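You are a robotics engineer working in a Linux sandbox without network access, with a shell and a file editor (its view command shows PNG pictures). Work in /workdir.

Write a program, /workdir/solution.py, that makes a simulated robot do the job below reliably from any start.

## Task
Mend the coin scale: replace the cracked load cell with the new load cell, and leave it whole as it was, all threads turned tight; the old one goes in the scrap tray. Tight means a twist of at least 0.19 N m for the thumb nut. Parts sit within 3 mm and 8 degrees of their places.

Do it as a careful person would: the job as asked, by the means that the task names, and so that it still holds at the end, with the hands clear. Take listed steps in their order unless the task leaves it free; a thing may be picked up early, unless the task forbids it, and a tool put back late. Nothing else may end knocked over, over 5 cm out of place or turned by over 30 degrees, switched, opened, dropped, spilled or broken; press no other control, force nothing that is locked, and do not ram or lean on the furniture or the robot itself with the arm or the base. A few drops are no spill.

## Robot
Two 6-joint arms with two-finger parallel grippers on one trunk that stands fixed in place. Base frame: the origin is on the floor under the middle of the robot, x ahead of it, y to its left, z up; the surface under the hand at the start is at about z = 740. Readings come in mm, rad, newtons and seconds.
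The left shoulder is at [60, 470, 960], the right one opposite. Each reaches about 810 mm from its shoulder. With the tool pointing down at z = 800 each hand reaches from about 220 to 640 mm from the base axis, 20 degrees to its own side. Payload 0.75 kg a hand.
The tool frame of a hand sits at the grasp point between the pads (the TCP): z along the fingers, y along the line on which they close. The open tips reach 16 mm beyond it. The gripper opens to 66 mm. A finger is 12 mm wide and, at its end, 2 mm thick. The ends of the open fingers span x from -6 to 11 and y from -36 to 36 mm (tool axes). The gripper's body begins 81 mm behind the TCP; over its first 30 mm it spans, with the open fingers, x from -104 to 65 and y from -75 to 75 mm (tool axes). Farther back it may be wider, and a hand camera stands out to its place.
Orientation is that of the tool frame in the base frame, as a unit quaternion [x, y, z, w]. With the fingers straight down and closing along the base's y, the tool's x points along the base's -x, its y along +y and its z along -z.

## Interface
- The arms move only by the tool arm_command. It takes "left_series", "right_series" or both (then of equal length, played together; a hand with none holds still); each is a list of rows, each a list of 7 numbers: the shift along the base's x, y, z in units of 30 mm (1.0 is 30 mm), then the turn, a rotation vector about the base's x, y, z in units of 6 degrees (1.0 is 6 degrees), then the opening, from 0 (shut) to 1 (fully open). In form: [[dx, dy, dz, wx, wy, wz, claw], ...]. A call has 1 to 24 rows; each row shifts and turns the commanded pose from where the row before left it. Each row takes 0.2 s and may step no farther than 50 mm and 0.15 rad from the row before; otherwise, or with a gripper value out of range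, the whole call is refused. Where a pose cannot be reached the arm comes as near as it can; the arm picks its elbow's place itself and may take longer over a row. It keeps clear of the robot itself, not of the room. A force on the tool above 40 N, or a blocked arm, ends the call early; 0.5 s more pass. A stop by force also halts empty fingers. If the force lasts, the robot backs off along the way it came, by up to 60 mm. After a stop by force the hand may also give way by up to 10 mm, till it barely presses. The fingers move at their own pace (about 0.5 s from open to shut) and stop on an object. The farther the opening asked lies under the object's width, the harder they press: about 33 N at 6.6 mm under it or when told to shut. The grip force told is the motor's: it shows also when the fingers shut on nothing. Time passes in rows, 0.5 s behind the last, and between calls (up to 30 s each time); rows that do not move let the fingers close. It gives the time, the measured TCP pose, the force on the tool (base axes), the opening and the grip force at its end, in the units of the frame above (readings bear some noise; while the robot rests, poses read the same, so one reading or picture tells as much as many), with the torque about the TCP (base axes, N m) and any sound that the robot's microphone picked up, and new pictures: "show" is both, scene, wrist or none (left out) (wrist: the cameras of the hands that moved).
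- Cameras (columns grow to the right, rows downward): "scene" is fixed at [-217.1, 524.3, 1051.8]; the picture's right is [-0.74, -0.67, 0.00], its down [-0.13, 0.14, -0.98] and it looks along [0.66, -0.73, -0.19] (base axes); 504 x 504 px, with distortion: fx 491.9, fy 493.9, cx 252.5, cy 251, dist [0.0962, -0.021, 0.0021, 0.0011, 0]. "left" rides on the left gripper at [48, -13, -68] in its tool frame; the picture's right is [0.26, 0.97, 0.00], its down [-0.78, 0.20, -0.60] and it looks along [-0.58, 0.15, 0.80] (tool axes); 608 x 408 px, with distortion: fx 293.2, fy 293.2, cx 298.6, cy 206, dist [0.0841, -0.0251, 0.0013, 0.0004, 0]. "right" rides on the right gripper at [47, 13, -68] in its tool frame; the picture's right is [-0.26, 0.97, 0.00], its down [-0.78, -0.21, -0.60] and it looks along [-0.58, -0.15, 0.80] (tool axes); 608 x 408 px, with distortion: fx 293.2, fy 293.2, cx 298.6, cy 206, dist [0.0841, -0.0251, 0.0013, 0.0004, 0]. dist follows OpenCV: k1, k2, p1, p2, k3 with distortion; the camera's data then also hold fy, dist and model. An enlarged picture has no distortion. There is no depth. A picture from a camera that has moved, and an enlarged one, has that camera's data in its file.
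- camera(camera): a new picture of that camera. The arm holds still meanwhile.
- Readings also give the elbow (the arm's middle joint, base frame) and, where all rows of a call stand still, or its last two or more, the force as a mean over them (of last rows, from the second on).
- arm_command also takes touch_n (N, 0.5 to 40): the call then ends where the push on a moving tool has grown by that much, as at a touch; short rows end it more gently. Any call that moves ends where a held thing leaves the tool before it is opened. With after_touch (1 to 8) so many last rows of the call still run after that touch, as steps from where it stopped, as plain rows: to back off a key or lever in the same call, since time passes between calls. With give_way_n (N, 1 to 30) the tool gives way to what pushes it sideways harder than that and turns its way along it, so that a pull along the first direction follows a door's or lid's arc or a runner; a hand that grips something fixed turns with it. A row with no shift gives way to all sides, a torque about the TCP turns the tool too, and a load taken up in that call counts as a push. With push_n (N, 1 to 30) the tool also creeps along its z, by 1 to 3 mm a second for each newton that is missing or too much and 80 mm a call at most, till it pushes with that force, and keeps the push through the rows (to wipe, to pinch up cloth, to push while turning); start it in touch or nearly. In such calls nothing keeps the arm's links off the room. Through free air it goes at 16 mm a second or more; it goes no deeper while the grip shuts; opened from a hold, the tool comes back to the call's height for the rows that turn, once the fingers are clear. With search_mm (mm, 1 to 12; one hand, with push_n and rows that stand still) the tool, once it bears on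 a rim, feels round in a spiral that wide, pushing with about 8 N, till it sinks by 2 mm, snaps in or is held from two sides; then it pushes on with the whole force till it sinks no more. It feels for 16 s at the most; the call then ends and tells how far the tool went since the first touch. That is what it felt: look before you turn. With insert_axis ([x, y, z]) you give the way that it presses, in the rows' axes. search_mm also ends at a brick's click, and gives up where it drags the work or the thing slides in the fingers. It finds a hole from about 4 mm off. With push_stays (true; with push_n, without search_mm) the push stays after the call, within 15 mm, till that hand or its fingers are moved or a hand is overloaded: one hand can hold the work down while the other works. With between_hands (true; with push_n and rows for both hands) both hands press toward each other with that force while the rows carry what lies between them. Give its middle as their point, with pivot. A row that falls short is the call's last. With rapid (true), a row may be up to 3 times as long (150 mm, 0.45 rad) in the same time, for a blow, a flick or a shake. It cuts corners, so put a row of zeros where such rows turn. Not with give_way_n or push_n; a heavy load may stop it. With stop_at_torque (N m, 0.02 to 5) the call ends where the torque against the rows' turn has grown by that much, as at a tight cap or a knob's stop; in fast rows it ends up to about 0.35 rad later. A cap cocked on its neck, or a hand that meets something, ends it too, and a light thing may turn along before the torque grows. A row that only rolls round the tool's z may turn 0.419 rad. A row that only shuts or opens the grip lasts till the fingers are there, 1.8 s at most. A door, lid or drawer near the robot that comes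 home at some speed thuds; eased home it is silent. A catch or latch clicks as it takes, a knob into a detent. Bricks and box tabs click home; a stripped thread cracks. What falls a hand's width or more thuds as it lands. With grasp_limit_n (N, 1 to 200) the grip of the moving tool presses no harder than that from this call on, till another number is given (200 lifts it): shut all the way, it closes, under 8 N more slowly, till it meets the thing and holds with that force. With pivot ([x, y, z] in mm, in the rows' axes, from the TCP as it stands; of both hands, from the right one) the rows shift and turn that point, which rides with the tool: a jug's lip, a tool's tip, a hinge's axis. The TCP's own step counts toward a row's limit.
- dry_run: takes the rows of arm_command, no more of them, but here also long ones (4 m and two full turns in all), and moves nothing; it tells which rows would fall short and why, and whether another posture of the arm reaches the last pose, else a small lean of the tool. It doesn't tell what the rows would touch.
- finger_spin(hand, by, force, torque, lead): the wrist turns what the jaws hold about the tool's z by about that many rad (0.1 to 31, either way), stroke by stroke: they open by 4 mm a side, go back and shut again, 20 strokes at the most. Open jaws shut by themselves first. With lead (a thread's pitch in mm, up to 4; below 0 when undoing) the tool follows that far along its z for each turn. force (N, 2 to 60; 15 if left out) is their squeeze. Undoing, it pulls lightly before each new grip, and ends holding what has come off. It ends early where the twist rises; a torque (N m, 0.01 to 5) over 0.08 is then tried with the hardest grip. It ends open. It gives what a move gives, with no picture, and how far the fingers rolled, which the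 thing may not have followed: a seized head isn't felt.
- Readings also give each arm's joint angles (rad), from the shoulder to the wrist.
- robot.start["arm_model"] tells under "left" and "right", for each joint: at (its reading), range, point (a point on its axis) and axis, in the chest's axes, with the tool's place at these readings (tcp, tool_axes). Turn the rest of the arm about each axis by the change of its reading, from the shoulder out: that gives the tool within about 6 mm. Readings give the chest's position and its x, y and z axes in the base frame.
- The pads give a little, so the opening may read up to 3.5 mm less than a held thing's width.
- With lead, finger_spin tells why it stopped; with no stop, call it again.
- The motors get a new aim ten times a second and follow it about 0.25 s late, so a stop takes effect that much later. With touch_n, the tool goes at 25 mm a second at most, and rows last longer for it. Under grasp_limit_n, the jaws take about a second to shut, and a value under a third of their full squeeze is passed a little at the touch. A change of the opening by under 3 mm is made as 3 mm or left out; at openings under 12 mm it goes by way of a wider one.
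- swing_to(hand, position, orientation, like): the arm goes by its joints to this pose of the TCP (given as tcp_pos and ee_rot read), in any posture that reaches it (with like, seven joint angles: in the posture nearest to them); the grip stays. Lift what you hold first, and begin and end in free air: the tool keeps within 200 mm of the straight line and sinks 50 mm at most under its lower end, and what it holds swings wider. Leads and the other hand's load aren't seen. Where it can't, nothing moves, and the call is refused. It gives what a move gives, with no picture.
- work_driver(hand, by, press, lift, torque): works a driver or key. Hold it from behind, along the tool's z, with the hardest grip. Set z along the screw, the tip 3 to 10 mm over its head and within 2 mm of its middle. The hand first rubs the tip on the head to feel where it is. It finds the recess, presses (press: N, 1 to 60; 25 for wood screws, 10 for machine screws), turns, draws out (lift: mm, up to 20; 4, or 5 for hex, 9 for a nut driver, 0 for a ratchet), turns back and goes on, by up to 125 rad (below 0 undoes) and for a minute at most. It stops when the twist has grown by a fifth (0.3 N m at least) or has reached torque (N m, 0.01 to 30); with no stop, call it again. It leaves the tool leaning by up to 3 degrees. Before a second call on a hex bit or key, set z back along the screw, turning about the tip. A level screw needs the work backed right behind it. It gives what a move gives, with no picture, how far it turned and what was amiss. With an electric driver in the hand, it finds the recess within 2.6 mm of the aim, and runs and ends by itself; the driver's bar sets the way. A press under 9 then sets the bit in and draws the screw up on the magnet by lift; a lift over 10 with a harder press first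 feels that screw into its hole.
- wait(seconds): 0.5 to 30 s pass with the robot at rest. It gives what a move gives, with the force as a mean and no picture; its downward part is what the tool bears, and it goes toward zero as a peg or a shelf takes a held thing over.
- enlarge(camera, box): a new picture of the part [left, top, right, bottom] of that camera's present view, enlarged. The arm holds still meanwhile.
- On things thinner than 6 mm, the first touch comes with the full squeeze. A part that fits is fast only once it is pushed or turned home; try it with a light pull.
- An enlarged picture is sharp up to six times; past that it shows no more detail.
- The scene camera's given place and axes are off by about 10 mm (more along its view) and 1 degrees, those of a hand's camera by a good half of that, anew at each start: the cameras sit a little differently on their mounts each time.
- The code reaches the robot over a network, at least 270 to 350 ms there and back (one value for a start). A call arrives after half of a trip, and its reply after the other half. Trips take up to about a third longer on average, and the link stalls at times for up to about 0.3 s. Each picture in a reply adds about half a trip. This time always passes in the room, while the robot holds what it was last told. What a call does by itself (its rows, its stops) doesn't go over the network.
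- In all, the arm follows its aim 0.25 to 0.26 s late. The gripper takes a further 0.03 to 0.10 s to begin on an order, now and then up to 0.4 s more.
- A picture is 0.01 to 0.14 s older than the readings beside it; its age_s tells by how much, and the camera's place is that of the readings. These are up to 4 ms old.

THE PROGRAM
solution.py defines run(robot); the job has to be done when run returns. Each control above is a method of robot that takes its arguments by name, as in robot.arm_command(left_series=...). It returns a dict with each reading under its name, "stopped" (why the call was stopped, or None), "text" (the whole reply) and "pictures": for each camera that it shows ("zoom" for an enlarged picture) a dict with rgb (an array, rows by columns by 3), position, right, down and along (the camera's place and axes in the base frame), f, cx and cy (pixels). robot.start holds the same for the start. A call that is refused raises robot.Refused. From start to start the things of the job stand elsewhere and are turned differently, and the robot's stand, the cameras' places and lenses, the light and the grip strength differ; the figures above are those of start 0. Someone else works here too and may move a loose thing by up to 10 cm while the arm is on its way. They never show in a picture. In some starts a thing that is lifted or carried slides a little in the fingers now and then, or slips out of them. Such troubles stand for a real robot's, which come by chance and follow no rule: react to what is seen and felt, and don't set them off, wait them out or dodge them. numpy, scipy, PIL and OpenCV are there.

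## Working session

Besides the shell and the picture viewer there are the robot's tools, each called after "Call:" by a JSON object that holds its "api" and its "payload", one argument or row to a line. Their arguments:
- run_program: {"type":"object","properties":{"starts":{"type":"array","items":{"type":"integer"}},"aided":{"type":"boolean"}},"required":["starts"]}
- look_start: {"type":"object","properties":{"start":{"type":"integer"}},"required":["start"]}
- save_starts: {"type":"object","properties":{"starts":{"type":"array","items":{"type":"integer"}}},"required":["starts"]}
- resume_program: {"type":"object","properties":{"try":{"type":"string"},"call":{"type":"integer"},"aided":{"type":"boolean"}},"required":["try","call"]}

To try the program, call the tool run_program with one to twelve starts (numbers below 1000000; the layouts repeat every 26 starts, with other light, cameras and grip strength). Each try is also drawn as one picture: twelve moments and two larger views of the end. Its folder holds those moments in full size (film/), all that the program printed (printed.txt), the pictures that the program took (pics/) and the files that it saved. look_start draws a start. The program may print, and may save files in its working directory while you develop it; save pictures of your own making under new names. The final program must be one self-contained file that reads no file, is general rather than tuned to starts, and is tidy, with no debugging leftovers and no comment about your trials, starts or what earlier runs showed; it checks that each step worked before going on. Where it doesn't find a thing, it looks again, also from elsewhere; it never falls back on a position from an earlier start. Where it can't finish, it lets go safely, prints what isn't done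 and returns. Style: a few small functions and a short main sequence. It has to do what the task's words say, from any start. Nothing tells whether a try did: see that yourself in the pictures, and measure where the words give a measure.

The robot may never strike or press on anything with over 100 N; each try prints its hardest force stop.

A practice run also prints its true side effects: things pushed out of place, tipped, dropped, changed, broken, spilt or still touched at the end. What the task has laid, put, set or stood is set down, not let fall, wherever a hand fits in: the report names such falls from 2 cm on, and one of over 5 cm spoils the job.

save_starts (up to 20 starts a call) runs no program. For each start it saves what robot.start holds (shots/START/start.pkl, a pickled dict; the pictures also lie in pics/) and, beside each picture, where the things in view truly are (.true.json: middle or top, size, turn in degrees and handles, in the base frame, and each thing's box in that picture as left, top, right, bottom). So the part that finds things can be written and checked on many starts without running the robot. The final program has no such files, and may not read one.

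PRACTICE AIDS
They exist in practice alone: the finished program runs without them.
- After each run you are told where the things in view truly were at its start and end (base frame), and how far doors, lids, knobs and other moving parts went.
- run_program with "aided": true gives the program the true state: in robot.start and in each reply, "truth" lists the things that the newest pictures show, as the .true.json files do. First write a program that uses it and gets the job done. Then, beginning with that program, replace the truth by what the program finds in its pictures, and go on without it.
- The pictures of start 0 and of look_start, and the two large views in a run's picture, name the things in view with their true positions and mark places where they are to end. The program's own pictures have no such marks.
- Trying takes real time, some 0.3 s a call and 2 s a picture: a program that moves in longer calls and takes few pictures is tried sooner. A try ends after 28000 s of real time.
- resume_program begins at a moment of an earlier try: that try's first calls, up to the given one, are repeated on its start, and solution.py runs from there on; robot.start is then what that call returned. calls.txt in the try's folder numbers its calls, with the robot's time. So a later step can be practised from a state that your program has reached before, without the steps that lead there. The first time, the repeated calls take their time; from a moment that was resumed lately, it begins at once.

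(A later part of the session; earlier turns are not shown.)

```bash
cd /workdir; sed -n 1011,1100p runs/020_start40/log.txt | grep -v "scale " | cut -c1-200; cat tools/show.py
```

```text
[597 1245s] ROUTE scoop carrier right tilts 0 0 up [-0.  0.  1.] [0. 0. 1.] grip at [-0.   0.  21.9] x [-0.  1. -0.] from [  -4.33 -279.64   -0.83    0.03    0.25   -0.14] to [ -0.17 -24.8   48.43   0
[598 1250s] move left 17 to [-241.28  434.34  220.48] err [-1.43 -0.76  0.64  0.24 -0.01  0.79] off [-14.  -8.  -5.  -5.  -2. -23.] F [ 1.2 -1.   0.8] M [-0.01 -0.03  0.02] w 38.2  
[599 1254s] move right 19 to [  -4.11 -279.65   50.76] err [ 1.21 -0.86  0.84  0.56  0.23 -0.34] off [  8. -12.   2.  -6.  -1.  14.] F [ 0.9 -1.   2.3] M [0.02 0.07 0.02] w 43.7  
[600 1254s]   spot scoop carrier  True share 0.73 n 125 moved [ 2.87  0.1   1.51 -0.12  0.24  0.36] at [  -1.46 -279.57    0.68   -0.12    0.24    0.22]
[601 1256s] move right 2 to [  -1.29 -279.53   41.32] err [-0.96  0.09 -1.15  0.5   0.38 -0.5 ] off [  9. -14. -12. -16.   3.  15.] F [-2.7 -1.9  1.2] M [0.   0.06 0.01] w 43.7  
[602 1256s]   spot scoop carrier  True share 0.72 n 125 moved [-0.6   0.44 -0.08 -0.03  0.33 -0.22] at [  -2.08 -279.13    0.6    -0.03    0.33   -0.  ]
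[603 1259s] move right 3 to [  -1.95 -279.11   22.5 ] err [ 2.    1.08  0.99  0.26 -0.15 -0.05] off [  8. -14.   4. -12.   1.  15.] F [ 0.8 -0.7  2. ] M [ 0.    0.04 -0.02] w 43.7  
[604 1260s] move right 1 to [  -1.81 -279.1    23.49] err [-0.78 -0.02  0.06  0.07  0.19  0.29] off [ -1. -23.  -6. -14.  -0.  12.] F [-3.3 -1.6  0.2] M [ 0.04 -0.06 -0.05] w 43.7  
[605 1262s] open right 0 -> 29.6 32.7 F [-0.2  0.   0.3] M [-0.01  0.06 -0.03] at [  -2.49 -279.11   23.65]
[606 1264s] move right 6 to [  -2.49 -279.11   46.65] err [ 0.54  0.55 -0.47  0.11 -0.12  0.12] off [ -1. -36. -10.  -7.   5.   8.] F [ 1.4  1.4 -3.9] M [ 0.02 -0.08 -0.02] w 29.6  
[607 1264s]   spot scoop carrier held True share 0.73 n 154 moved [-0.07 -0.08  0.08 -0.42 -0.56 -0.25] at [  -2.18 -278.83   23.07   -0.48    0.37    0.66]
[608 1268s] move right 16 to [ -0.12 -25.02  96.54] err [ 1.44 -1.18  1.8   0.26  0.07  0.03] off [  9. -13.  -3.  -8.   1.  13.] F [0.8 0.7 1.2] M [-0.07  0.06  0.04] w 29.6  
[609 1268s]   spot scoop carrier held True share 0.74 n 155 moved [-0.14 -0.12  0.01 -0.53  0.29 -0.02] at [  0.6  -25.46  75.1    1.2   -0.21   0.23]
[610 1270s] move right 3 to [ -0.07 -24.88  86.56] err [ 0.93 -0.03  0.98  0.39 -0.06  0.  ] off [ 11. -11. -15. -14.   8.  16.] F [-4.1 -3.9  1.1] M [-0.04  0.07  0.05] w 29.6  
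[611 1270s]   spot scoop carrier held True share 0.74 n 154 moved [-0.01 -0.12  0.04 -0.56 -0.07 -0.11] at [  1.28 -24.42  64.66   1.04  -0.2    0.18]
[612 1272s] move right 1 to [  0.   -24.95  87.82] err [ 0.09 -0.96  1.03 -0.32  0.02  0.04] off [  1. -31.  -3.  -6.  -2.   6.] F [-4.6 -5.4 -1.5] M [ 0.08 -0.06 -0.04] w 29.6  
[613 1273s] move right 1 to [  0.04 -24.92  86.58] err [ 0.97  1.09  1.17  0.35 -0.3   0.02] off [  1. -13.  -7.  -7.   5.   7.] F [-0.6  0.5  1.2] M [-0.05  0.02 -0.03] w 29.6  
[614 1274s] move right 1 to [  0.03 -24.93  87.75] err [ 0.05 -0.11  1.   -0.1  -0.04  0.04] off [  1. -30.  -4.  -6.   1.   8.] F [ 2.6  3.9 -0.3] M [ 0.    0.08 -0.02] w 29.6  
[615 1274s]   spot scoop carrier held True share 0.75 n 155 moved [-0.01 -0.12  0.05 -0.53 -0.06 -0.05] at [ -0.32 -24.97  65.52   0.72   0.28   0.11]
[616 1276s] move right 1 to [  0.05 -24.87  86.64] err [ 0.88  0.62  0.27  0.27 -0.26  0.23] off [  1. -13. -10.  -7.   8.   9.] F [-2.9 -2.6  0.1] M [ 0.01 -0.06 -0.04] w 29.6  
[617 1277s] move right 1 to [  0.05 -24.89  86.9 ] err [-0.75 -1.13 -0.86 -0.4   0.3   0.1 ] off [  1. -33.  -4.  -6.  -3.  13.] F [-3.3 -4.1 -1.1] M [0.05 0.02 0.07] w 29.6  
[618 1278s] move right 1 to [  0.08 -24.87  86.05] err [ 0.94  0.42 -0.05  0.15 -0.25 -0.25] off [  1. -29.  -8.  -4.   4.   8.] F [ 3.   2.3 -1.2] M [-0.06  0.01  0.02] w 29.6  
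[619 1278s]   spot scoop carrier held True share 0.72 n 154 moved [ 0.06 -0.11 -0.21 -0.55  0.1  -0.13] at [  0.99 -23.91  63.23   1.     0.07   0.03]
[620 1280s] move right 1 to [  0.06 -24.95  86.22] err [-0.34  0.61 -0.95  0.23  0.02  0.18] off [  1. -28. -13.  -7.  11.   7.] F [ 1.7  2.2 -0.8] M [ 0.02 -0.02 -0.07] w 29.6  
[621 1281s] move right 1 to [  0.04 -24.97  85.27] err [-0.33 -0.98 -1.93 -0.23  0.16  0.18] off [  2. -32. -10.  -8.  10.  14.] F [6.  7.  0.5] M [0.01 0.05 0.06] w 29.6  
[622 1282s] move right 1 to [  0.04 -25.01  86.42] err [-1.03 -1.64 -2.5  -0.6   0.24  0.02] off [  0. -47.  -9.  -3.   4.  12.] F [ 0.6  2.2 -2.6] M [ 0.05 -0.03  0.08] w 29.6  
[623 1282s]   spot scoop carrier held True share 0.75 n 154 moved [-0.01 -0.07  0.12 -0.43  0.02 -0.1 ] at [ -1.67 -27.24  60.86   0.34   0.76   0.14]
[624 1284s] move right 1 to [  0.02 -25.02  86.53] err [-0.08 -0.2  -0.38 -0.12  0.05 -0.2 ] off [  1. -48.  -5.  -5.   3.   6.] F [ 4.9  5.1 -1.8] M [-0.04  0.03 -0.04] w 29.6  
[625 1284s]   spot scoop carrier held True share 0.74 n 154 moved [ 0.08 -0.15 -0.54 -0.6   0.49 -0.22] at [  0.36 -24.26  64.02   1.48   0.08   0.09]
[625 1284s] OVER scoop carrier depth 11 [ 0.52  0.54 15.59  0.76  0.15 -0.08]
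[626 1286s] move right 4 to [  0.01 -25.14  76.5 ] err [-0.07  0.3   1.35  0.2  -0.22  0.11] off [  0. -10. -16.  -6.  11.   8.] F [-3.8 -5.5  1.3] M [0.04 0.02 0.  ] w 29.6  
[627 1286s]   spot scoop carrier held True share 0.76 n 154 moved [-0.09 -0.11  0.5  -0.54 -0.59 -0.13] at [ -0.74 -24.96  54.29   0.71   0.35   0.12]
[627 1286s] OVER scoop carrier depth 11 [-0.58 -0.17  5.86 -0.    0.42 -0.05]
[628 1289s] move right 4 to [ -0.49 -25.08  68.49] err [ 0.23  0.2   5.15  0.16 -0.16 -0.04] off [ 1. -8. -1. -7. -1.  5.] F [-0.3  0.1  7.1] M [-0.18  0.15 -0.03] w 29.6  
[629 1289s]   spot scoop carrier held True share 0.76 n 154 moved [ 0.   -0.05  0.03 -0.38  0.02 -0.13] at [ -0.46 -24.79  50.4    0.91   0.36   0.07]
[629 1289s] OVER scoop carrier depth 11 [-0.29  0.    1.97  0.19  0.43 -0.1 ]
[630 1291s] move right 2 to [ -0.26 -24.99  68.54] err [0.   0.01 4.89 0.08 0.08 0.  ] off [  2. -11.   5.  -9.  -7.   7.] F [-5.3 -5.7  4.7] M [-0.1   0.09 -0.04] w 29.6  
[631 1291s]   spot scoop carrier held True share 0.77 n 154 moved [ 0.01 -0.06  0.01 -0.37 -0.09 -0.16] at [ -0.47 -24.81  50.3    0.88   0.45   0.11]
[631 1291s] OVER scoop carrier depth 11 [-0.3  -0.02  1.88  0.17  0.52 -0.06]
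[632 1293s] move right 5 to [ -0.23 -25.01  94.53] err [ 0.13 -0.45  0.09  0.02  0.02  0.07] off [  2. -44. -16.  -8.   6.  12.] F [ 0.5 -0.7 -3.3] M [ 0.08  0.   -0.03] w 29.6  
[633 1293s]   spot scoop carrier held True share 0.76 n 154 moved [-0.03 -0.08  0.02 -0.45  0.1  -0.07] at [ -0.28 -25.22  71.6    0.96   0.32   0.14]
[634 1295s] move right 2 to [ -0.11 -24.89  86.55] err [ 1.27 -0.72 -0.21  0.15 -0.02 -0.27] off [  9. -15.  -3. -10.   8.  10.] F [1.3 1.3 0.1] M [-0.01  0.07  0.01] w 29.6  
[635 1295s]   spot scoop carrier held True share 0.75 n 154 moved [-0.04 -0.08  0.13 -0.47 -0.22 -0.08] at [  0.99 -25.81  62.97   0.61  -0.1   -0.05]
[636 1297s] move right 1 to [ -0.02 -24.9   86.25] err [-0.46 -1.29 -0.33 -0.42  0.17  0.2 ] off [  2. -32.  -5.  -4.  -3.   4.] F [-3.2 -5.  -1.8] M [ 0.04 -0.05 -0.02] w 29.6  
[637 1298s] move right 1 to [ -0.   -24.89  85.91] err [-0.44  1.1   0.25  0.36  0.06  0.19] off [  2. -29. -11. -10.  10.  15.] F [ 4.4  4.8 -0.7] M [-0.11  0.01  0.05] w 29.6  
[638 1299s] move right 1 to [ -0.02 -24.9   86.16] err [-0.84 -0.48 -0.03 -0.09  0.19  0.03] off [  2. -30. -11. -12.   8.  12.] F [ 3.8  4.5 -0.1] M [-0.01  0.09  0.04] w 29.6  
[639 1299s]   spot scoop carrier held True share 0.79 n 155 moved [ 0.06 -0.13 -0.21 -0.53  0.07 -0.08] at [ -0.87 -24.91  63.16   0.84   0.31   0.18]
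[640 1301s] move right 1 to [ -0.   -24.96  86.22] err [ 0.38 -0.22 -0.15 -0.11 -0.07  0.01] off [  2. -32.  -5. -10.   5.   8.] F [ 3.9  5.1 -1.2] M [-0.03  0.07 -0.05] w 29.6  
[641 1301s]   spot scoop carrier held True share 0.77 n 154 moved [ 0.04 -0.11 -0.24 -0.52  0.28 -0.19] at [  0.05 -25.19  63.36   1.03   0.09   0.3 ]
[642 1301s]   spot scoop carrier held True share 0.77 n 154 moved [-0.   -0.11 -0.05 -0.52  0.07 -0.19] at [  0.04 -25.21  63.43   1.09   0.1    0.3 ]
[642 1301s] OVER scoop carrier depth 11 [ 0.2  -0.42 15.    0.37  0.17  0.12]
[643 1304s] move right 4 to [  0.27 -25.38  77.16] err [-0.36  0.21  1.34  0.19 -0.03 -0.05] off [  2. -11. -14. -10.   9.   6.] F [-2.7 -2.9  0.9] M [-0.02  0.04  0.02] w 29.6  
[644 1304s]   spot scoop carrier held True share 0.76 n 154 moved [ 0.   -0.09  0.27 -0.5  -0.23 -0.13] at [ -0.27 -24.89  55.37   0.86   0.29   0.21]
[644 1304s] OVER scoop carrier depth 11 [-0.1  -0.09  6.94  0.14  0.36  0.04]
[645 1307s] move right 4 to [ -0.06 -25.09  68.45] err [ 0.35 -0.3   5.21  0.25 -0.25  0.09] off [ 2. -3. -9. -8.  7.  8.] F [3.7 3.3 9.4] M [-0.22  0.27  0.  ] w 29.6  
[646 1307s]   spot scoop carrier held True share 0.78 n 154 moved [ 0.   -0.07  0.05 -0.46 -0.12 -0.15] at [  0.08 -24.72  50.49   1.03   0.08   0.28]
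[646 1307s] OVER scoop carrier depth 11 [0.25 0.08 2.06 0.32 0.15 0.1 ]
[647 1309s] move right 2 to [  0.19 -25.01  68.51] err [ 0.01  0.09  5.06  0.08 -0.08 -0.01] off [ 1. -8.  1. -8. -2.  6.] F [0.8 2.4 9.3] M [-0.19  0.23 -0.03] w 29.6  
[648 1309s]   spot scoop carrier held True share 0.78 n 154 moved [-0.03 -0.1   0.03 -0.49 -0.06 -0.16] at [  0.05 -24.65  50.43   1.05  -0.01   0.26]
[648 1309s] OVER scoop carrier depth 11 [0.21 0.14 2.01 0.33 0.06 0.09]
[649 1311s] move right 5 to [  0.16 -24.95  94.53] err [ 0.02  0.13  1.59  0.02 -0.14 -0.01] off [  1. -42. -14.  -7.   6.   9.] F [-0.3 -0.6 -2.8] M [ 0.07  0.03 -0.03] w 29.6  
[650 1311s]   spot scoop carrier held True share 0.76 n 155 moved [ 0.   -0.09 -0.04 -0.47  0.04 -0.04] at [  0.18 -24.73  73.37   1.09  -0.18   0.2 ]
[651 1314s] move right 3 to [ -0.1  -24.93  86.48] err [ 0.71 -0.45  0.73  0.04  0.04 -0.01] off [  8. -16.  -0. -11.   3.  14.] F [1.  1.5 2.6] M [-0.01  0.06  0.04] w 29.6  
[652 1314s]   spot scoop carrier held True share 0.74 n 154 moved [ 0.05 -0.11 -0.29 -0.53  0.29 -0.24] at [  0.33 -25.29  63.79   1.01  -0.07   0.38]
[653 1315s] move right 1 to [ -0.03 -25.12  86.58] err [-0.97 -0.66  1.84 -0.31  0.2  -0.01] off [  1. -29.  -3.  -7.  -6.  12.] F [-4.3 -5.7 -1. ] M [ 0.01 -0.1   0.  ] w 29.6  
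[654 1316s] move right 1 to [ -0.04 -25.06  86.22] err [ 0.88  1.07  2.68  0.36 -0.26  0.05] off [  2. -13.  -5.  -9.   7.   8.] F [1.  0.9 1.7] M [-0.02  0.07 -0.04] w 29.6  
[655 1317s] move right 1 to [ -0.02 -25.06  86.22] err [-0.45 -1.   -1.39 -0.28  0.15  0.05] off [  2. -15.  -9.  -8.   5.  10.] F [-4.5 -5.  -0.1] M [ 0.09 -0.03 -0.01] w 29.6  
"""show.py run [calls...] : overlays of the fits"""
import sys,glob,pickle,cv2,numpy as np,os
d=sorted(glob.glob(f'/workdir/runs/{sys.argv[1]}*'))[0];L=pickle.load(open(d+'/log.pkl','rb'))
K=float(os.environ.get('K',1));N=int(os.environ.get('N',3));OFF=int(os.environ.get('OFF',0));RAW=os.environ.get('RAW')
shots=[e['call'] for e in L if e['kind']=='shot'];fs=sorted([f for f in glob.glob(d+'/pics/*.png') if not os.path.basename(f).startswith('000_')],key=lambda f:int(os.path.basename(f).split('_')[0]))
files=dict(zip(shots,fs[len(fs)-len(shots):]))
calls=[]
for a in sys.argv[2:]:
    if '-' in a: x,y=map(int,a.split('-'));calls+=[c for c in sorted(files) if x<=c<=y]
    else: calls.append(int(a))
ims=[]
for c in calls:
    im=cv2.imread(files[c]);im=((im/255.)**0.8*255).astype(np.uint8);im=cv2.resize(im,None,fx=K,fy=K,interpolation=cv2.INTER_CUBIC);t=str(c)
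    for i,e in enumerate([e for e in L if e['kind']=='fit' and e['call']==c]):
        t+=' %.2f'%e['share']
        if not RAW:
          for p in (e['px']+0.5)*K-0.5: cv2.circle(im,tuple(np.round(p*16).astype(int)),10,[(0,0,255),(255,0,255),(0,255,255),(255,255,0)][i%4],-1,cv2.LINE_AA,4)
    cv2.putText(im,t,(5,20),0,0.6,(0,0,0),4);cv2.putText(im,t,(5,20),0,0.6,(0,255,255),1)
    if os.environ.get('CROP'):
        x0,y0,x1,y1=[int(int(v)*K) for v in os.environ['CROP'].split(',')];im=np.ascontiguousarray(im[y0:y1,x0:x1]);cv2.putText(im,t,(5,20),0,0.6,(0,0,0),4);cv2.putText(im,t,(5,20),0,0.6,(0,255,255),1)
    ims.append(im)
H=max(i.shape[0] for i in ims);W=max(i.shape[1] for i in ims);ims=[cv2.copyMakeBorder(i,0,H-i.shape[0],0,W-i.shape[1],0) for i in ims]
while len(ims)%N: ims.append(ims[0]*0)
cv2.imwrite('/workdir/tmp/a.png',np.vstack([np.hstack(ims[i:i+N]) for i in range(0,len(ims),N)]))
```

```bash
cd /workdir; sed -n 70,125p runs/020_start43/log.txt | grep -v "scale " | cut -c1-260; grep -n "TROUBLE\|DONE" runs/020_start43/log.txt | cut -c1-150
```

```text
[52 109s]   spot coin scoop  True share 0.81 n 216 moved [ 0.33 -0.24  1.19  0.65  0.05  0.37] at [   5.22 -184.22   -0.36    0.65    0.05    0.49]
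[52 109s] === snapshot s1
[52 109s] DONE 1 put_aside coin scoop
[52 109s] ROUTE scoop carrier right tilts 0 0 up [0. 0. 1.] [0. 0. 1.] grip at [-0.  -0.  21.9] x [-0. -1. -0.] from [  0. -25.  50.   0.   0.   0.] to [-108. -104.    0.    0.    0.    0.] whole
[53 113s] move right 11 to [ -0.05 -25.13 100.93] err [-1.22 -0.46  0.51 -0.01  0.19  0.38] off [  4. -10. -21.   0.   1.   9.] F [-6.1 -6.3  0.2] M [0.04 0.   0.06] w 43.9  
[55 116s] move right 2 to [ -0.07 -25.09  90.49] err [-0.2   0.55  1.06  0.   -0.32 -0.03] off [-2. -8. -8.  5.  5.  2.] F [1.5 0.8 1.7] M [-0.01  0.09  0.05] w 43.9  
[57 118s] move right 3 to [ -0.04 -25.02  71.97] err [ 0.36  0.25  1.98 -0.06  0.02 -0.17] off [ -5. -11.   0.   5.  -5. -10.] F [ 0.5 -0.2  2.2] M [-0.06  0.01 -0.02] w 43.9  
[58 119s] move right 1 to [  0.03 -24.97  71.92] err [0.28 0.2  0.18 0.11 0.03 0.06] off [ -0. -12.  -9.   0.   1.  -7.] F [-1.8 -2.5  1.8] M [ 0.06 -0.01 -0.05] w 43.9  
[59 120s] open right 0 -> 29.5 32.9 F [-4.1 -3.3 -0.9] M [ 0.08 -0.05  0.03] at [ -0.03 -25.66  72.41]
[60 122s] move right 6 to [ -0.09 -25.69  95.5 ] err [ 0.04 -0.27 -2.93 -0.29  0.2   0.05] off [ -1. -47. -12.   3.  -2.  -1.] F [ 0.4  0.6 -3.2] M [ 0.07 -0.05 -0.03] w 30.0  
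[61 122s]   spot scoop carrier held False share 0.45 n 141 moved [ 1.84  0.2   6.01  1.46  2.72 -0.1 ] at [ -0.21 -25.4   70.16  -0.25   0.42   0.18]
[61 122s]   spot scoop carrier held True share 0.56 n 130 moved [ 0.95  0.15  9.61  1.5   3.21 -0.18] at [  0.16 -27.69  60.57  -3.46  -1.07   0.38]
[62 125s] arm_command {} -> right joints allow a turn about the tool's z of: [3.84, -2.269] | stopped in row 1 (right hand): the held thing left the tool; the commanded pose is now the measured one
[62 125s] move right 11 to [-107.61 -104.22   74.06] err [107.87  78.72  22.98  -3.22  -1.5    0.45] off [ -2. -38. -16.   5.   1.  -1.] F [-3.3 -2.3  0.5] M [0.05 0.03 0.01] w 0.0  stopped in row 1 (right hand): the held thing left the tool; the commanded pos
[62 125s] TROUBLE the scoop carrier is not in the fingers ['bring', 'set_down', 'hover', 'travel', 'go', 'check_grip', 'lose']
[63 127s] move right 3 to [  0.2  -25.53 127.11] err [ -3.11  -3.51 -12.24  -0.94   1.01  -0.1 ] off [  0. -43. -22.   2.   3.  -3.] F [ 0.2  0.4 -3.2] M [ 0.05 -0.02 -0.03] w 10.1 {'opening': 10.0} 
[64 130s] move right 11 to [-59.5  -27.19 150.32] err [ 0.58  0.81 -1.82  0.54  0.21  0.38] off [  6. -39.  -6.  -2.   5.  10.] F [ 7.1  6.1 -0.8] M [ 0.06 -0.08  0.07] w 66.0  
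[66 135s] move right 15 to [ 30.81 -78.88 149.85] err [-1.45 -0.66 -1.3  -0.06 -0.13 -0.23] off [ -7.  -8. -29.   1.   9. -11.] F [-3.9 -3.7 -0.8] M [-0.02  0.08 -0.07] w 66.0  
[68 141s] move right 24 to [ 30.8   24.96 149.9 ] err [-0.64  0.53  0.21  0.61 -0.31  0.16] off [  5.  -2. -45.  -1.  24.   6.] F [-3.4 -3.8 -0.1] M [-0.07  0.03  0.09] w 66.0  
[69 141s]   hunt 6 [np.float64(0.73), np.float64(0.72), np.float64(0.71), np.float64(0.7), np.float64(0.68), np.float64(0.68), np.float64(0.68), np.float64(0.63), np.float64(0.63), np.float64(0.63), np.float64(0.57)]
[69 141s]   hunt 6 [np.float64(0.75), np.float64(0.75), np.float64(0.72), np.float64(0.72), np.float64(0.65), np.float64(0.61), np.float64(0.61), np.float64(0.58), np.float64(0.57), np.float64(0.57), np.float64(0.56)]
[69 141s]   hunt 6 [np.float64(0.76), np.float64(0.76), np.float64(0.72), np.float64(0.72), np.float64(0.6), np.float64(0.59), np.float64(0.39), np.float64(0.38), 0.0, 0.0, 0.0]
[69 141s]   discover scoop carrier True [-52.45   2.36   0.19   0.34  -5.83   1.19] up [0.1  0.01 0.99] truth []
[70 152s] move right 13 to [-87.45   2.47  84.33] err [0.76 0.21 1.15 0.11 0.2  0.2 ] off [  6. -11.  -5.  -1.   1.  -0.] F [0.  0.2 1. ] M [-0.04  0.01 -0.01] w 66.0  
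[72 157s] move right 16 to [-36.24 -26.8   85.83] err [-0.36 -0.12  1.13  0.09 -0.44 -0.34] off [  4.  -4. -18.   4.  12. -11.] F [ 0.3 -0.1  1.1] M [-0.03 -0.03 -0.06] w 66.0  
[75 165s] move right 25 to [-53.48  36.95  84.79] err [ 0.76  0.08  1.24  0.28  0.08 -0.07] off [  1.  -8. -12.  -3.   7.  -1.] F [0.4 0.1 1.5] M [-0.09  0.   -0.06] w 66.0  
[76 165s]   hunt 6 [np.float64(0.76), np.float64(0.76), np.float64(0.75), np.float64(0.75), np.float64(0.74), np.float64(0.74), np.float64(0.68), np.float64(0.68), np.float64(0.65), np.float64(0.64), np.float64(0.56)]
[76 165s]   hunt 6 [np.float64(0.82), np.float64(0.82), np.float64(0.75), np.float64(0.74), np.float64(0.73), np.float64(0.72), np.float64(0.71), np.float64(0.71), np.float64(0.68), np.float64(0.68), np.float64(0.63)]
[76 165s]   hunt 6 [np.float64(0.75), np.float64(0.75), np.float64(0.75), np.float64(0.75), np.float64(0.74), np.float64(0.74), np.float64(0.67), np.float64(0.66), np.float64(0.65), np.float64(0.65), np.float64(0.6)]
[76 165s]   discover scoop carrier True [-58.7  -30.4   41.71   6.04  91.66   3.94] up [-1.    0.07 -0.03] truth []
[76 165s] ROUTE scoop carrier right tilts 38 55 up [-1.   0.1 -0. ] [ 0. -1.  0.] grip at [-8.93 -6.88  9.3 ] x [-0.57  0.82 -0.  ] from [-58.7  -30.4   41.71   6.04  91.66   3.94] to [-132.    54.7   30.   -90.    -0.     0. ] half
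[77 201s] move right 24 to [-47.96 -37.92  89.42] err [ 2.65 -0.27  2.67  0.41 -0.47  0.12] off [-1. -5. -9. -4.  5.  8.] F [ 1.4 -0.3  1.6] M [-0.03  0.06  0.  ] w 33.1  
[78 201s]   spot scoop carrier  True share 0.79 n 140 moved [ 2.47 13.15  3.72  0.71  2.13 -0.79] at [-57.16 -16.98  45.52   7.13  92.16   3.82]
[79 203s] move right 2 to [-46.38 -24.61  82.09] err [-0.02 -0.38 -0.41  0.23  0.15  0.41] off [ 10. -10. -22.  -7.  -2.  19.] F [-4.2 -3.8  2. ] M [-0.04 -0.08  0.04] w 33.1  
[80 203s]   spot scoop carrier  True share 0.80 n 140 moved [ 0.4   4.34 -1.93 -0.24  2.75  0.06] at [-57.05 -12.63  43.7    6.7   92.84   3.58]
[81 206s] move right 4 to [-47.44 -20.25  51.58] err [ 2.64  2.74 10.48  1.   -0.46  0.47] off [ 11.   7. -13.  -1. -11.   2.] F [-12.4 -12.2  17.6] M [-0.48 -0.67 -0.57] w 31.4  
[82 207s] move right 1 to [-47.13 -20.21  51.6 ] err [ 2.58  3.38 10.16  1.19 -1.12  0.07] off [  1.  15. -16. -21.  -7.  29.] F [-13.8 -12.   21. ] M [-0.48 -0.76 -0.55] w 31.4  
[83 208s] move right 1 to [-47.16 -20.19  51.6 ] err [ 2.98  3.65 10.04  1.13 -0.86 -0.12] off [  2.  18. -12. -24.  -0.  26.] F [-11.2 -10.2  19.8] M [-0.44 -0.71 -0.48] w 31.4  
[84 209s] move right 1 to [-47.13 -20.13  51.59] err [-2.37  0.67 -8.45 -0.57  0.41 -0.03] off [ -4. -11. -13. -14.   9.  18.] F [-1.8 -1.4  0.2] M [0.04 0.   0.06] w 33.1  
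[85 210s] open right 0 -> 0.0 25.5 F [-3.1 -1.7  1.6] M [ 0.02 -0.07 -0.02] at [-49.24 -19.87  42.23]
[85 210s] TROUBLE the scoop carrier is not in the fingers ['attempt', 'put_aside', 'bring', 'take', 'lift', 'check_grip', 'lose']
[86 212s] move right 3 to [-49.27 -19.88  72.21] err [-1.49 -1.58 -7.55 -0.47  0.53 -0.14] off [  2. -39. -20. -15.   7.  20.] F [ 0.7 -0.1 -4. ] M [ 0.03 -0.06  0.  ] w 10.1 {'opening': 10.0} 
[88 219s] move right 25 to [-117.13  -12.65  149.96] err [-0.69 -1.11 -5.09 -0.96 -0.07 -0.42] off [  3. -11. -23.  -2.   4.  -6.] F [-4.5 -5.7  0.5] M [ 0.06 -0.01 -0.07] w 66.0  
[90 224s] move right 15 to [-27.05 -64.65 150.63] err [-0.09 -1.15 -2.28 -0.36 -0.39 -0.66] off [ -6.  -6. -29.  -1.   9. -12.] F [-5.5 -4.8 -0.7] M [-0.02  0.06 -0.08] w 66.0  
72:[52 109s] DONE 1 put_aside coin scoop
87:[62 125s] TROUBLE the scoop carrier is not in the fingers ['bring', 'set_down', 'hover', 'travel', 'go', 'check_grip', 'lose']
121:[85 210s] TROUBLE the scoop carrier is not in the fingers ['attempt', 'put_aside', 'bring', 'take', 'lift', 'check_grip', 'lose']
154:[108 298s] TROUBLE the scoop carrier is not in the fingers ['attempt', 'put_aside', 'bring', 'take', 'lift', 'check_grip', 'lose']
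189:[132 386s] TROUBLE the scoop carrier is not in the fingers ['attempt', 'put_aside', 'bring', 'take', 'lift', 'check_grip', 'lose']
221:[153 472s] TROUBLE the scoop carrier is not in the fingers ['attempt', 'put_aside', 'bring', 'take', 'lift', 'check_grip', 'lose']
256:[177 560s] TROUBLE the scoop carrier is not in the fingers ['attempt', 'put_aside', 'bring', 'take', 'lift', 'check_grip', 'lose']
284:[193 624s] TROUBLE the scoop carrier is not in the fingers ['attempt', 'put_aside', 'bring', 'take', 'lift', 'check_grip', 'lose']
300:[200 643s] TROUBLE neither hand can move the scoop carrier ['run', 'attempt', 'attempt', 'put_aside', 'bring', 'route']
301:[200 643s] TROUBLE a step keeps failing ['_run_module_as_main', '_run_code', '<module>', 'run', 'run', 'attempt', 'attempt']
```

```bash
cd /workdir; python3 tools/show.py 020_start43 56 61 65 67 69 71 74 76 78 80; cat runs/020_start43/printed.txt | head -30
```

```text
Trouble: the scoop carrier is not in the fingers.
Trouble: the scoop carrier is not in the fingers.
Trouble: the scoop carrier is not in the fingers.
Trouble: the scoop carrier is not in the fingers.
Trouble: the scoop carrier is not in the fingers.
Trouble: the scoop carrier is not in the fingers.
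Trouble: the scoop carrier is not in the fingers.
Trouble: neither hand can move the scoop carrier.
Stopped: a step keeps failing. Not done: take off the carrier, undo one nut, undo the other nut, take off the plate, scrap the cracked cell, fit the new cell, fit the plate, screw on one nut, screw on the other nut, tighten the nuts, fit the carrier, fit the scoopTraceback (most recent call last):
  File "/workdir/tools/show.py", line 13, in <module>
    im=cv2.imread(files[c]);im=((im/255.)**0.8*255).astype(np.uint8);im=cv2.resize(im,None,fx=K,fy=K,interpolation=cv2.INTER_CUBIC);t=str(c)
                  ~~~~~^^^
KeyError: 74
```

View /workdir/tmp/a.png

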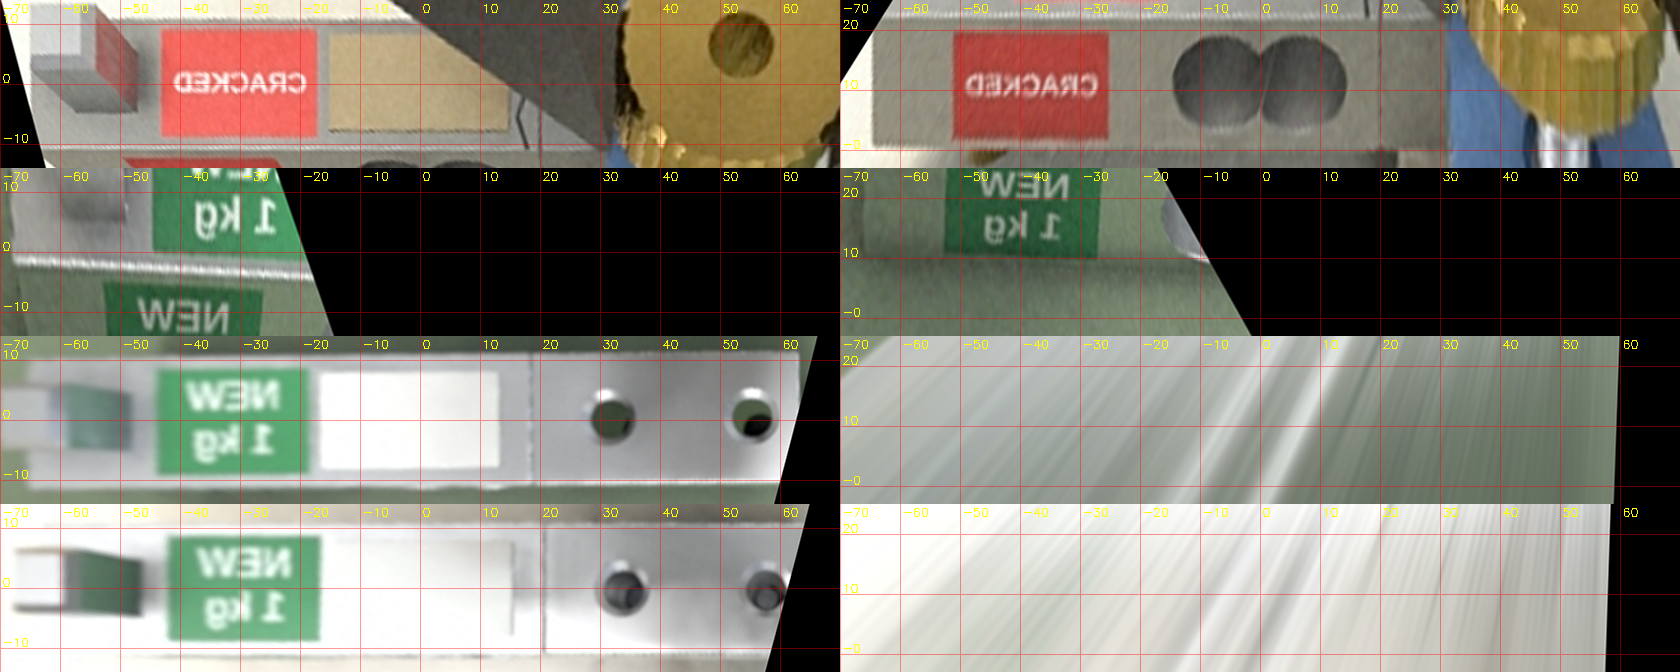

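```bash
cd /workdir; python3 tools/show.py 020_start43 56-80
```

```text
(no output)
```

View /workdir/tmp/a.png

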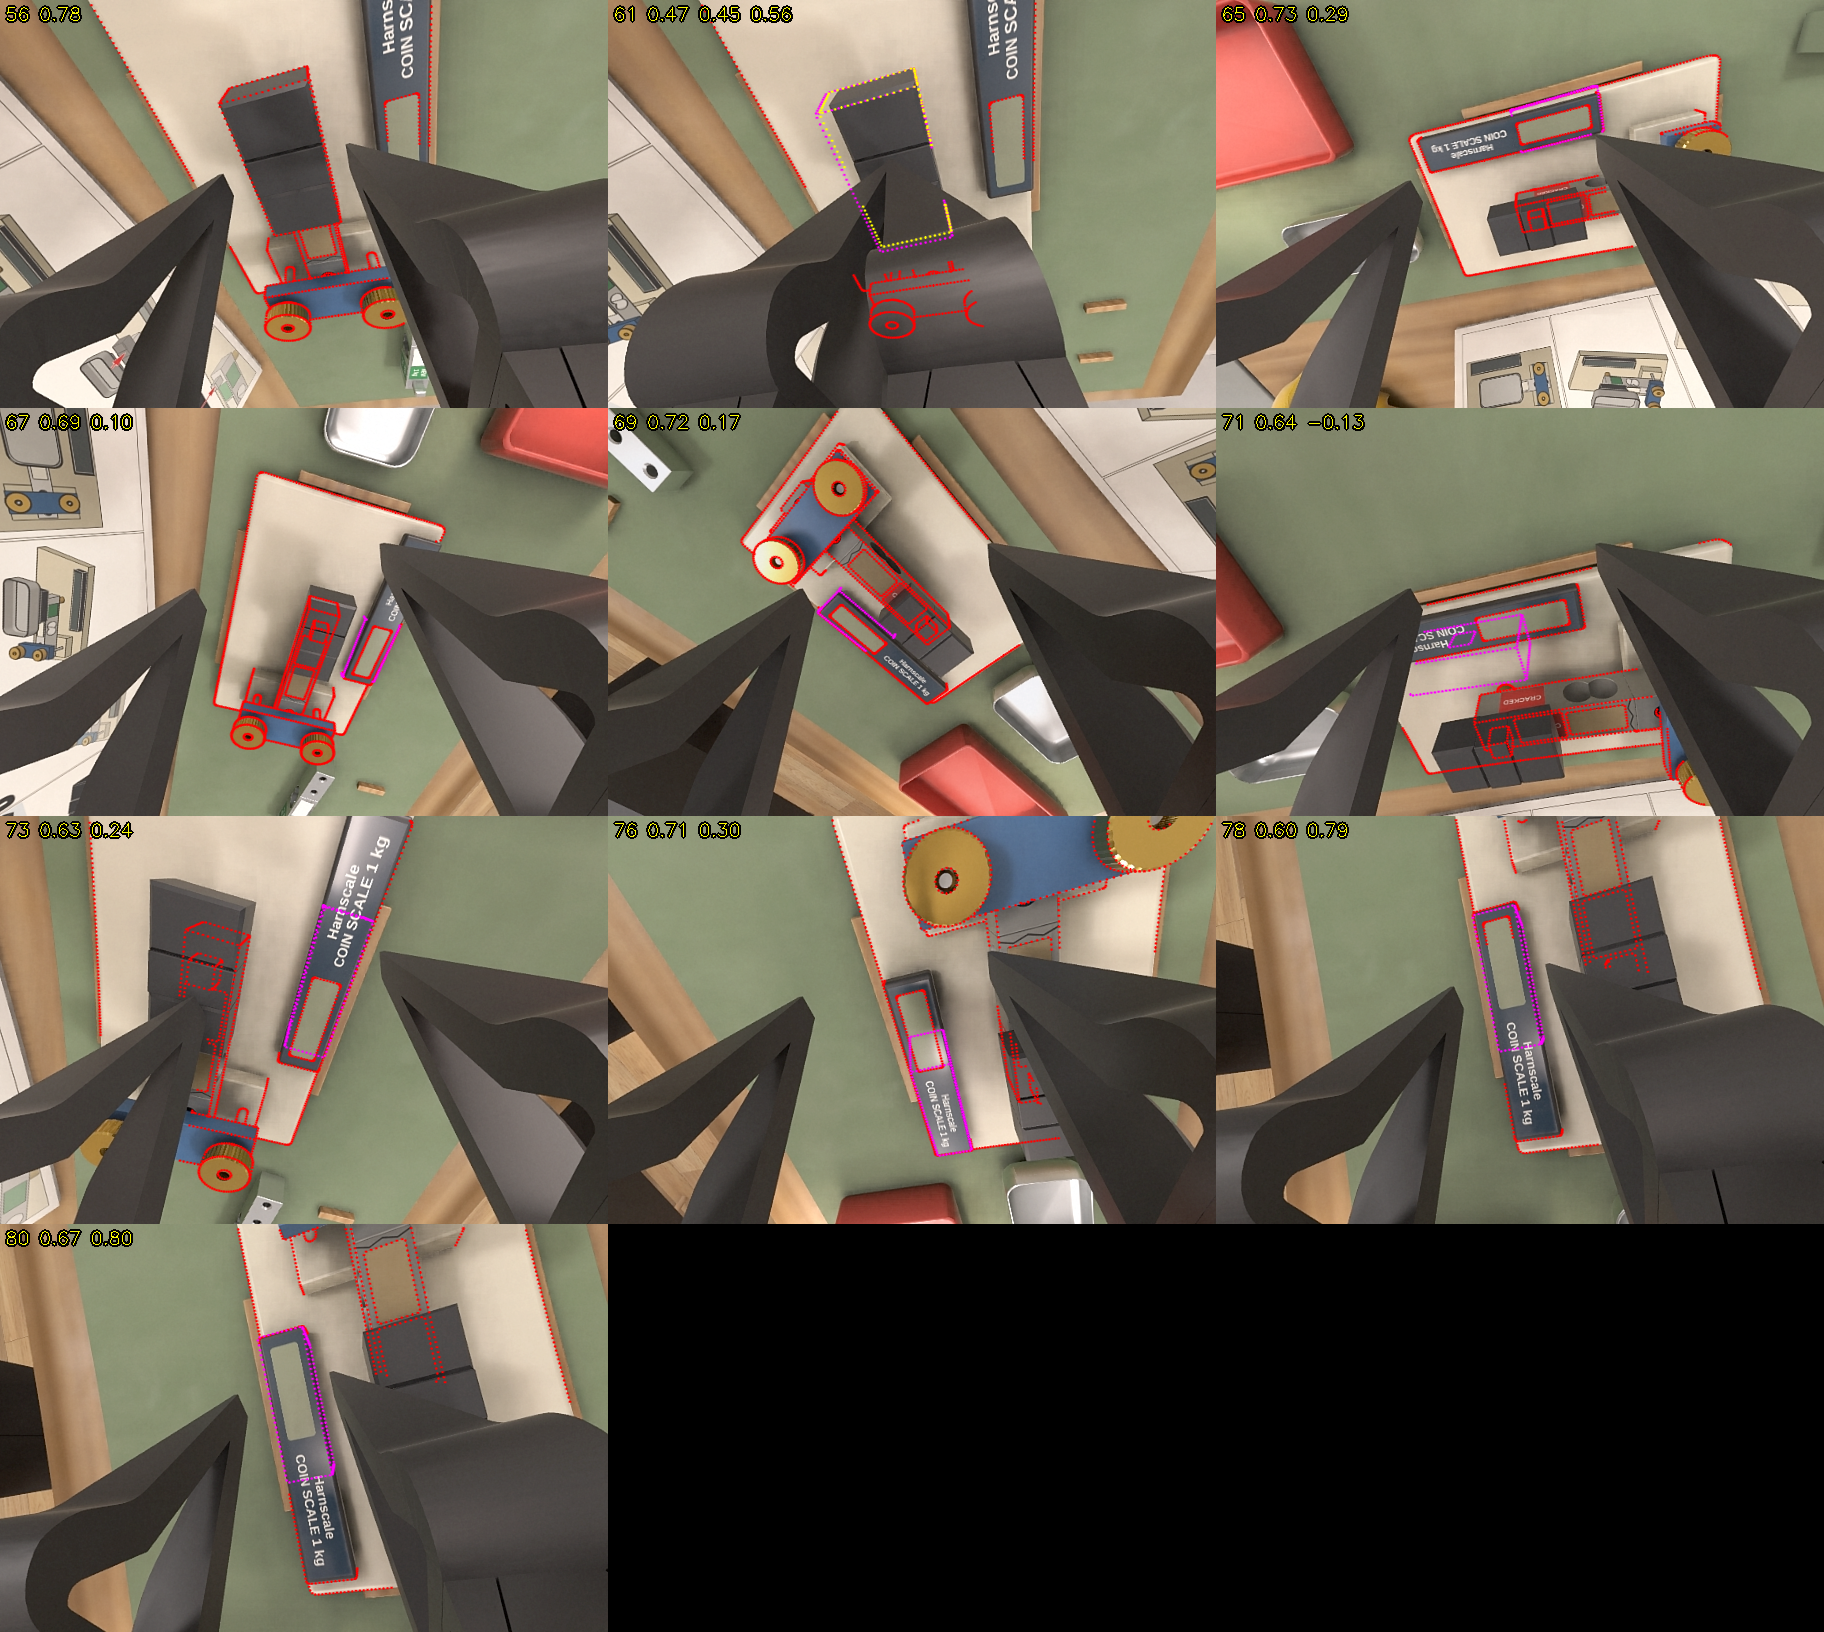

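```bash
cd /workdir; for d in runs/01[89]* runs/020*; do [ -f $d/log.txt ] || continue; n=$(grep -c "held thing left" $d/log.txt); echo "== $d $(grep -c . $d/log.txt) lines; last: $(grep DONE $d/log.txt | tail -1 | cut -c1-50)"; grep "TROUBLE" $d/log.txt | head -3 | cut -c1-170;  grep -B2 "^\[[0-9]* [0-9]*s\] arm_command.*held thing left" $d/log.txt | grep -v scale | cut -c1-150 | head -4; done
```

```text
== runs/018_start0 309 lines; last: 
== runs/018_start13 382 lines; last: 
== runs/018_start2 229 lines; last: 
== runs/018_start6 235 lines; last: 
== runs/019_start0 370 lines; last: 
[218 447s]   spot new load cell held True share 0.77 n 353 moved [-0.51  0.07  0.48  0.09  0.04 -0.3 ] at [-110.09  243.64   22.44    4.07   -0.13   1
[219 451s] arm_command {} -> left joints allow a turn about the tool's z of: [2.443, -3.665] | stopped in row 9 (left hand): the held thing left the t
== runs/019_start1 296 lines; last: 
== runs/019_start13 749 lines; last: 
== runs/019_start14 453 lines; last: 
== runs/019_start2 107 lines; last: 
[57 108s]   spot scoop carrier held True share 0.82 n 113 moved [ 0.1   0.12 -0.3  -0.14 -0.04 -0.8 ] at [ -0.65 -25.37  71.6    0.04   0.62   0.33]
[58 111s] arm_command {} -> right joints allow a turn about the tool's z of: [4.014, -2.094] | stopped in row 5 (right hand): the held thing left the 
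== runs/019_start22 594 lines; last: 
== runs/019_start3 689 lines; last: 
== runs/019_start6 284 lines; last: 
== runs/020_start40 2274 lines; last: [597 1245s] DONE 11 tighten thumb nut
[370 743s] TROUBLE the thumb nut is not in the fingers ['attempt', 'attempt', 'screw_on', 'run_down', 'stroke', 'check_grip', 'lose']
[448 954s] TROUBLE the thumb nut is nowhere to be seen ['_run_code', '<module>', 'run', 'run', 'attempt', 'attempt', 'search']
[695 1361s] TROUBLE the scoop carrier did not go onto its seat ['run', 'attempt', 'attempt', 'refit', 'bring', 'seat_on', 'insert']
== runs/020_start41 1639 lines; last: [560 1457s] DONE 4 unscrew thumb nut
[157 348s] TROUBLE the thumb nut is not in the fingers ['run', 'attempt', 'attempt', 'unscrew', 'undo', 'check_grip', 'lose']
[239 560s] TROUBLE the left hand was stopped on its way ['run', 'attempt', 'attempt', 'search', 'look_round', 'travel', 'go']
[347 851s] TROUBLE the thumb nut is nowhere to be seen ['_run_code', '<module>', 'run', 'run', 'attempt', 'attempt', 'search']
== runs/020_start42 1041 lines; last: [600 1104s] DONE 11 tighten thumb nut
[404 720s] TROUBLE the thumb nut did not go onto its seat ['run', 'run', 'attempt', 'attempt', 'screw_on', 'put_on', 'insert']
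[603 1114s] TROUBLE the scoop carrier is not where it was ['refit', 'bring', 'take', 'reach_for', '<lambda>', 'spot_lying', 'lose']
[617 1155s] TROUBLE neither hand can move the scoop carrier ['run', 'attempt', 'attempt', 'refit', 'bring', 'route']
== runs/020_start43 303 lines; last: [52 109s] DONE 1 put_aside coin scoop
[62 125s] TROUBLE the scoop carrier is not in the fingers ['bring', 'set_down', 'hover', 'travel', 'go', 'check_grip', 'lose']
[85 210s] TROUBLE the scoop carrier is not in the fingers ['attempt', 'put_aside', 'bring', 'take', 'lift', 'check_grip', 'lose']
[108 298s] TROUBLE the scoop carrier is not in the fingers ['attempt', 'put_aside', 'bring', 'take', 'lift', 'check_grip', 'lose']
[61 122s]   spot scoop carrier held False share 0.45 n 141 moved [ 1.84  0.2   6.01  1.46  2.72 -0.1 ] at [ -0.21 -25.4   70.16  -0.25   0.42   0.18]
[61 122s]   spot scoop carrier held True share 0.56 n 130 moved [ 0.95  0.15  9.61  1.5   3.21 -0.18] at [  0.16 -27.69  60.57  -3.46  -1.07   0.38]
[62 125s] arm_command {} -> right joints allow a turn about the tool's z of: [3.84, -2.269] | stopped in row 1 (right hand): the held thing left the t
== runs/020_start44 820 lines; last: [116 247s] DONE 3 unscrew thumb nut
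[168 390s] TROUBLE the thumb nut is not in the fingers ['run', 'attempt', 'attempt', 'unscrew', 'undo', 'check_grip', 'lose']
[242 612s] TROUBLE the thumb nut is nowhere to be seen ['_run_code', '<module>', 'run', 'run', 'attempt', 'attempt', 'search']
[316 850s] TROUBLE the thumb nut is nowhere to be seen ['_run_code', '<module>', 'run', 'run', 'attempt', 'attempt', 'search']
== runs/020_start45 1017 lines; last: [116 227s] DONE 3 unscrew thumb nut
[194 384s] TROUBLE the thumb nut is not in the fingers ['run', 'attempt', 'attempt', 'unscrew', 'undo', 'check_grip', 'lose']
[259 570s] TROUBLE the thumb nut is nowhere to be seen ['_run_code', '<module>', 'run', 'run', 'attempt', 'attempt', 'search']
[323 756s] TROUBLE the thumb nut is nowhere to be seen ['_run_code', '<module>', 'run', 'run', 'attempt', 'attempt', 'search']
== runs/020_start46 1037 lines; last: [149 347s] DONE 3 unscrew thumb nut
[198 456s] TROUBLE the thumb nut is not in the fingers ['run', 'attempt', 'attempt', 'unscrew', 'undo', 'check_grip', 'lose']
[274 688s] TROUBLE the thumb nut is nowhere to be seen ['_run_code', '<module>', 'run', 'run', 'attempt', 'attempt', 'search']
[356 929s] TROUBLE the thumb nut is nowhere to be seen ['_run_code', '<module>', 'run', 'run', 'attempt', 'attempt', 'search']
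== runs/020_start47 293 lines; last: [114 247s] DONE 3 unscrew thumb nut
[159 347s] TROUBLE the thumb nut is not in the fingers ['park', 'set_down', 'hover', 'travel', 'go', 'check_grip', 'lose']
[166 362s] TROUBLE neither hand can move the thumb nut ['attempt', 'attempt', 'unscrew', 'put_aside', 'bring', 'route']
[166 362s] TROUBLE neither hand can move the thumb nut ['attempt', 'attempt', 'unscrew', 'put_aside', 'bring', 'route']
[158 344s]   spot thumb nut held True share 0.66 n 98 moved [-0.96  0.    0.44 -0.04  1.8   0.13] at [ 28.38  71.7   77.98  -1.05   2.17 -64.72]
[159 347s] arm_command {} -> left joints allow a turn about the tool's z of: [2.793, -3.142] | stopped in row 7 (left hand): the held thing left the t
== runs/020_start48 937 lines; last: [478 907s] DONE 11 tighten thumb nut
[438 853s] TROUBLE the thumb nuts do not sit tight on the plate ['_run_code', '<module>', 'run', 'run', 'attempt', 'attempt', 'tighten']
[505 947s] TROUBLE the scoop carrier does not sit right ['run', 'attempt', 'attempt', 'refit', 'bring', 'seat_on', 'lose']
[540 1069s] TROUBLE neither hand can move the scoop carrier ['run', 'attempt', 'attempt', 'refit', 'bring', 'route']
== runs/020_start49 1116 lines; last: [673 1229s] DONE 13 refit coin scoop
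[594 1109s] TROUBLE the scoop carrier did not go onto its seat ['run', 'attempt', 'attempt', 'refit', 'bring', 'seat_on', 'insert']
== runs/020_start50 1080 lines; last: [132 258s] DONE 3 unscrew thumb nut
[175 365s] TROUBLE the thumb nut is not in the fingers ['run', 'attempt', 'attempt', 'unscrew', 'undo', 'check_grip', 'lose']
[248 565s] TROUBLE the thumb nut is nowhere to be seen ['_run_code', '<module>', 'run', 'run', 'attempt', 'attempt', 'search']
[321 777s] TROUBLE the thumb nut is nowhere to be seen ['_run_code', '<module>', 'run', 'run', 'attempt', 'attempt', 'search']
== runs/020_start51 1257 lines; last: [307 642s] DONE 8 refit clamp plate
[248 550s] TROUBLE the new load cell does not sit right ['run', 'attempt', 'attempt', 'refit', 'bring', 'seat_on', 'lose']
[366 757s] TROUBLE the thumb nut is not in the fingers ['attempt', 'attempt', 'screw_on', 'run_down', 'stroke', 'check_grip', 'lose']
[459 998s] TROUBLE the thumb nut is nowhere to be seen ['_run_code', '<module>', 'run', 'run', 'attempt', 'attempt', 'search']
```

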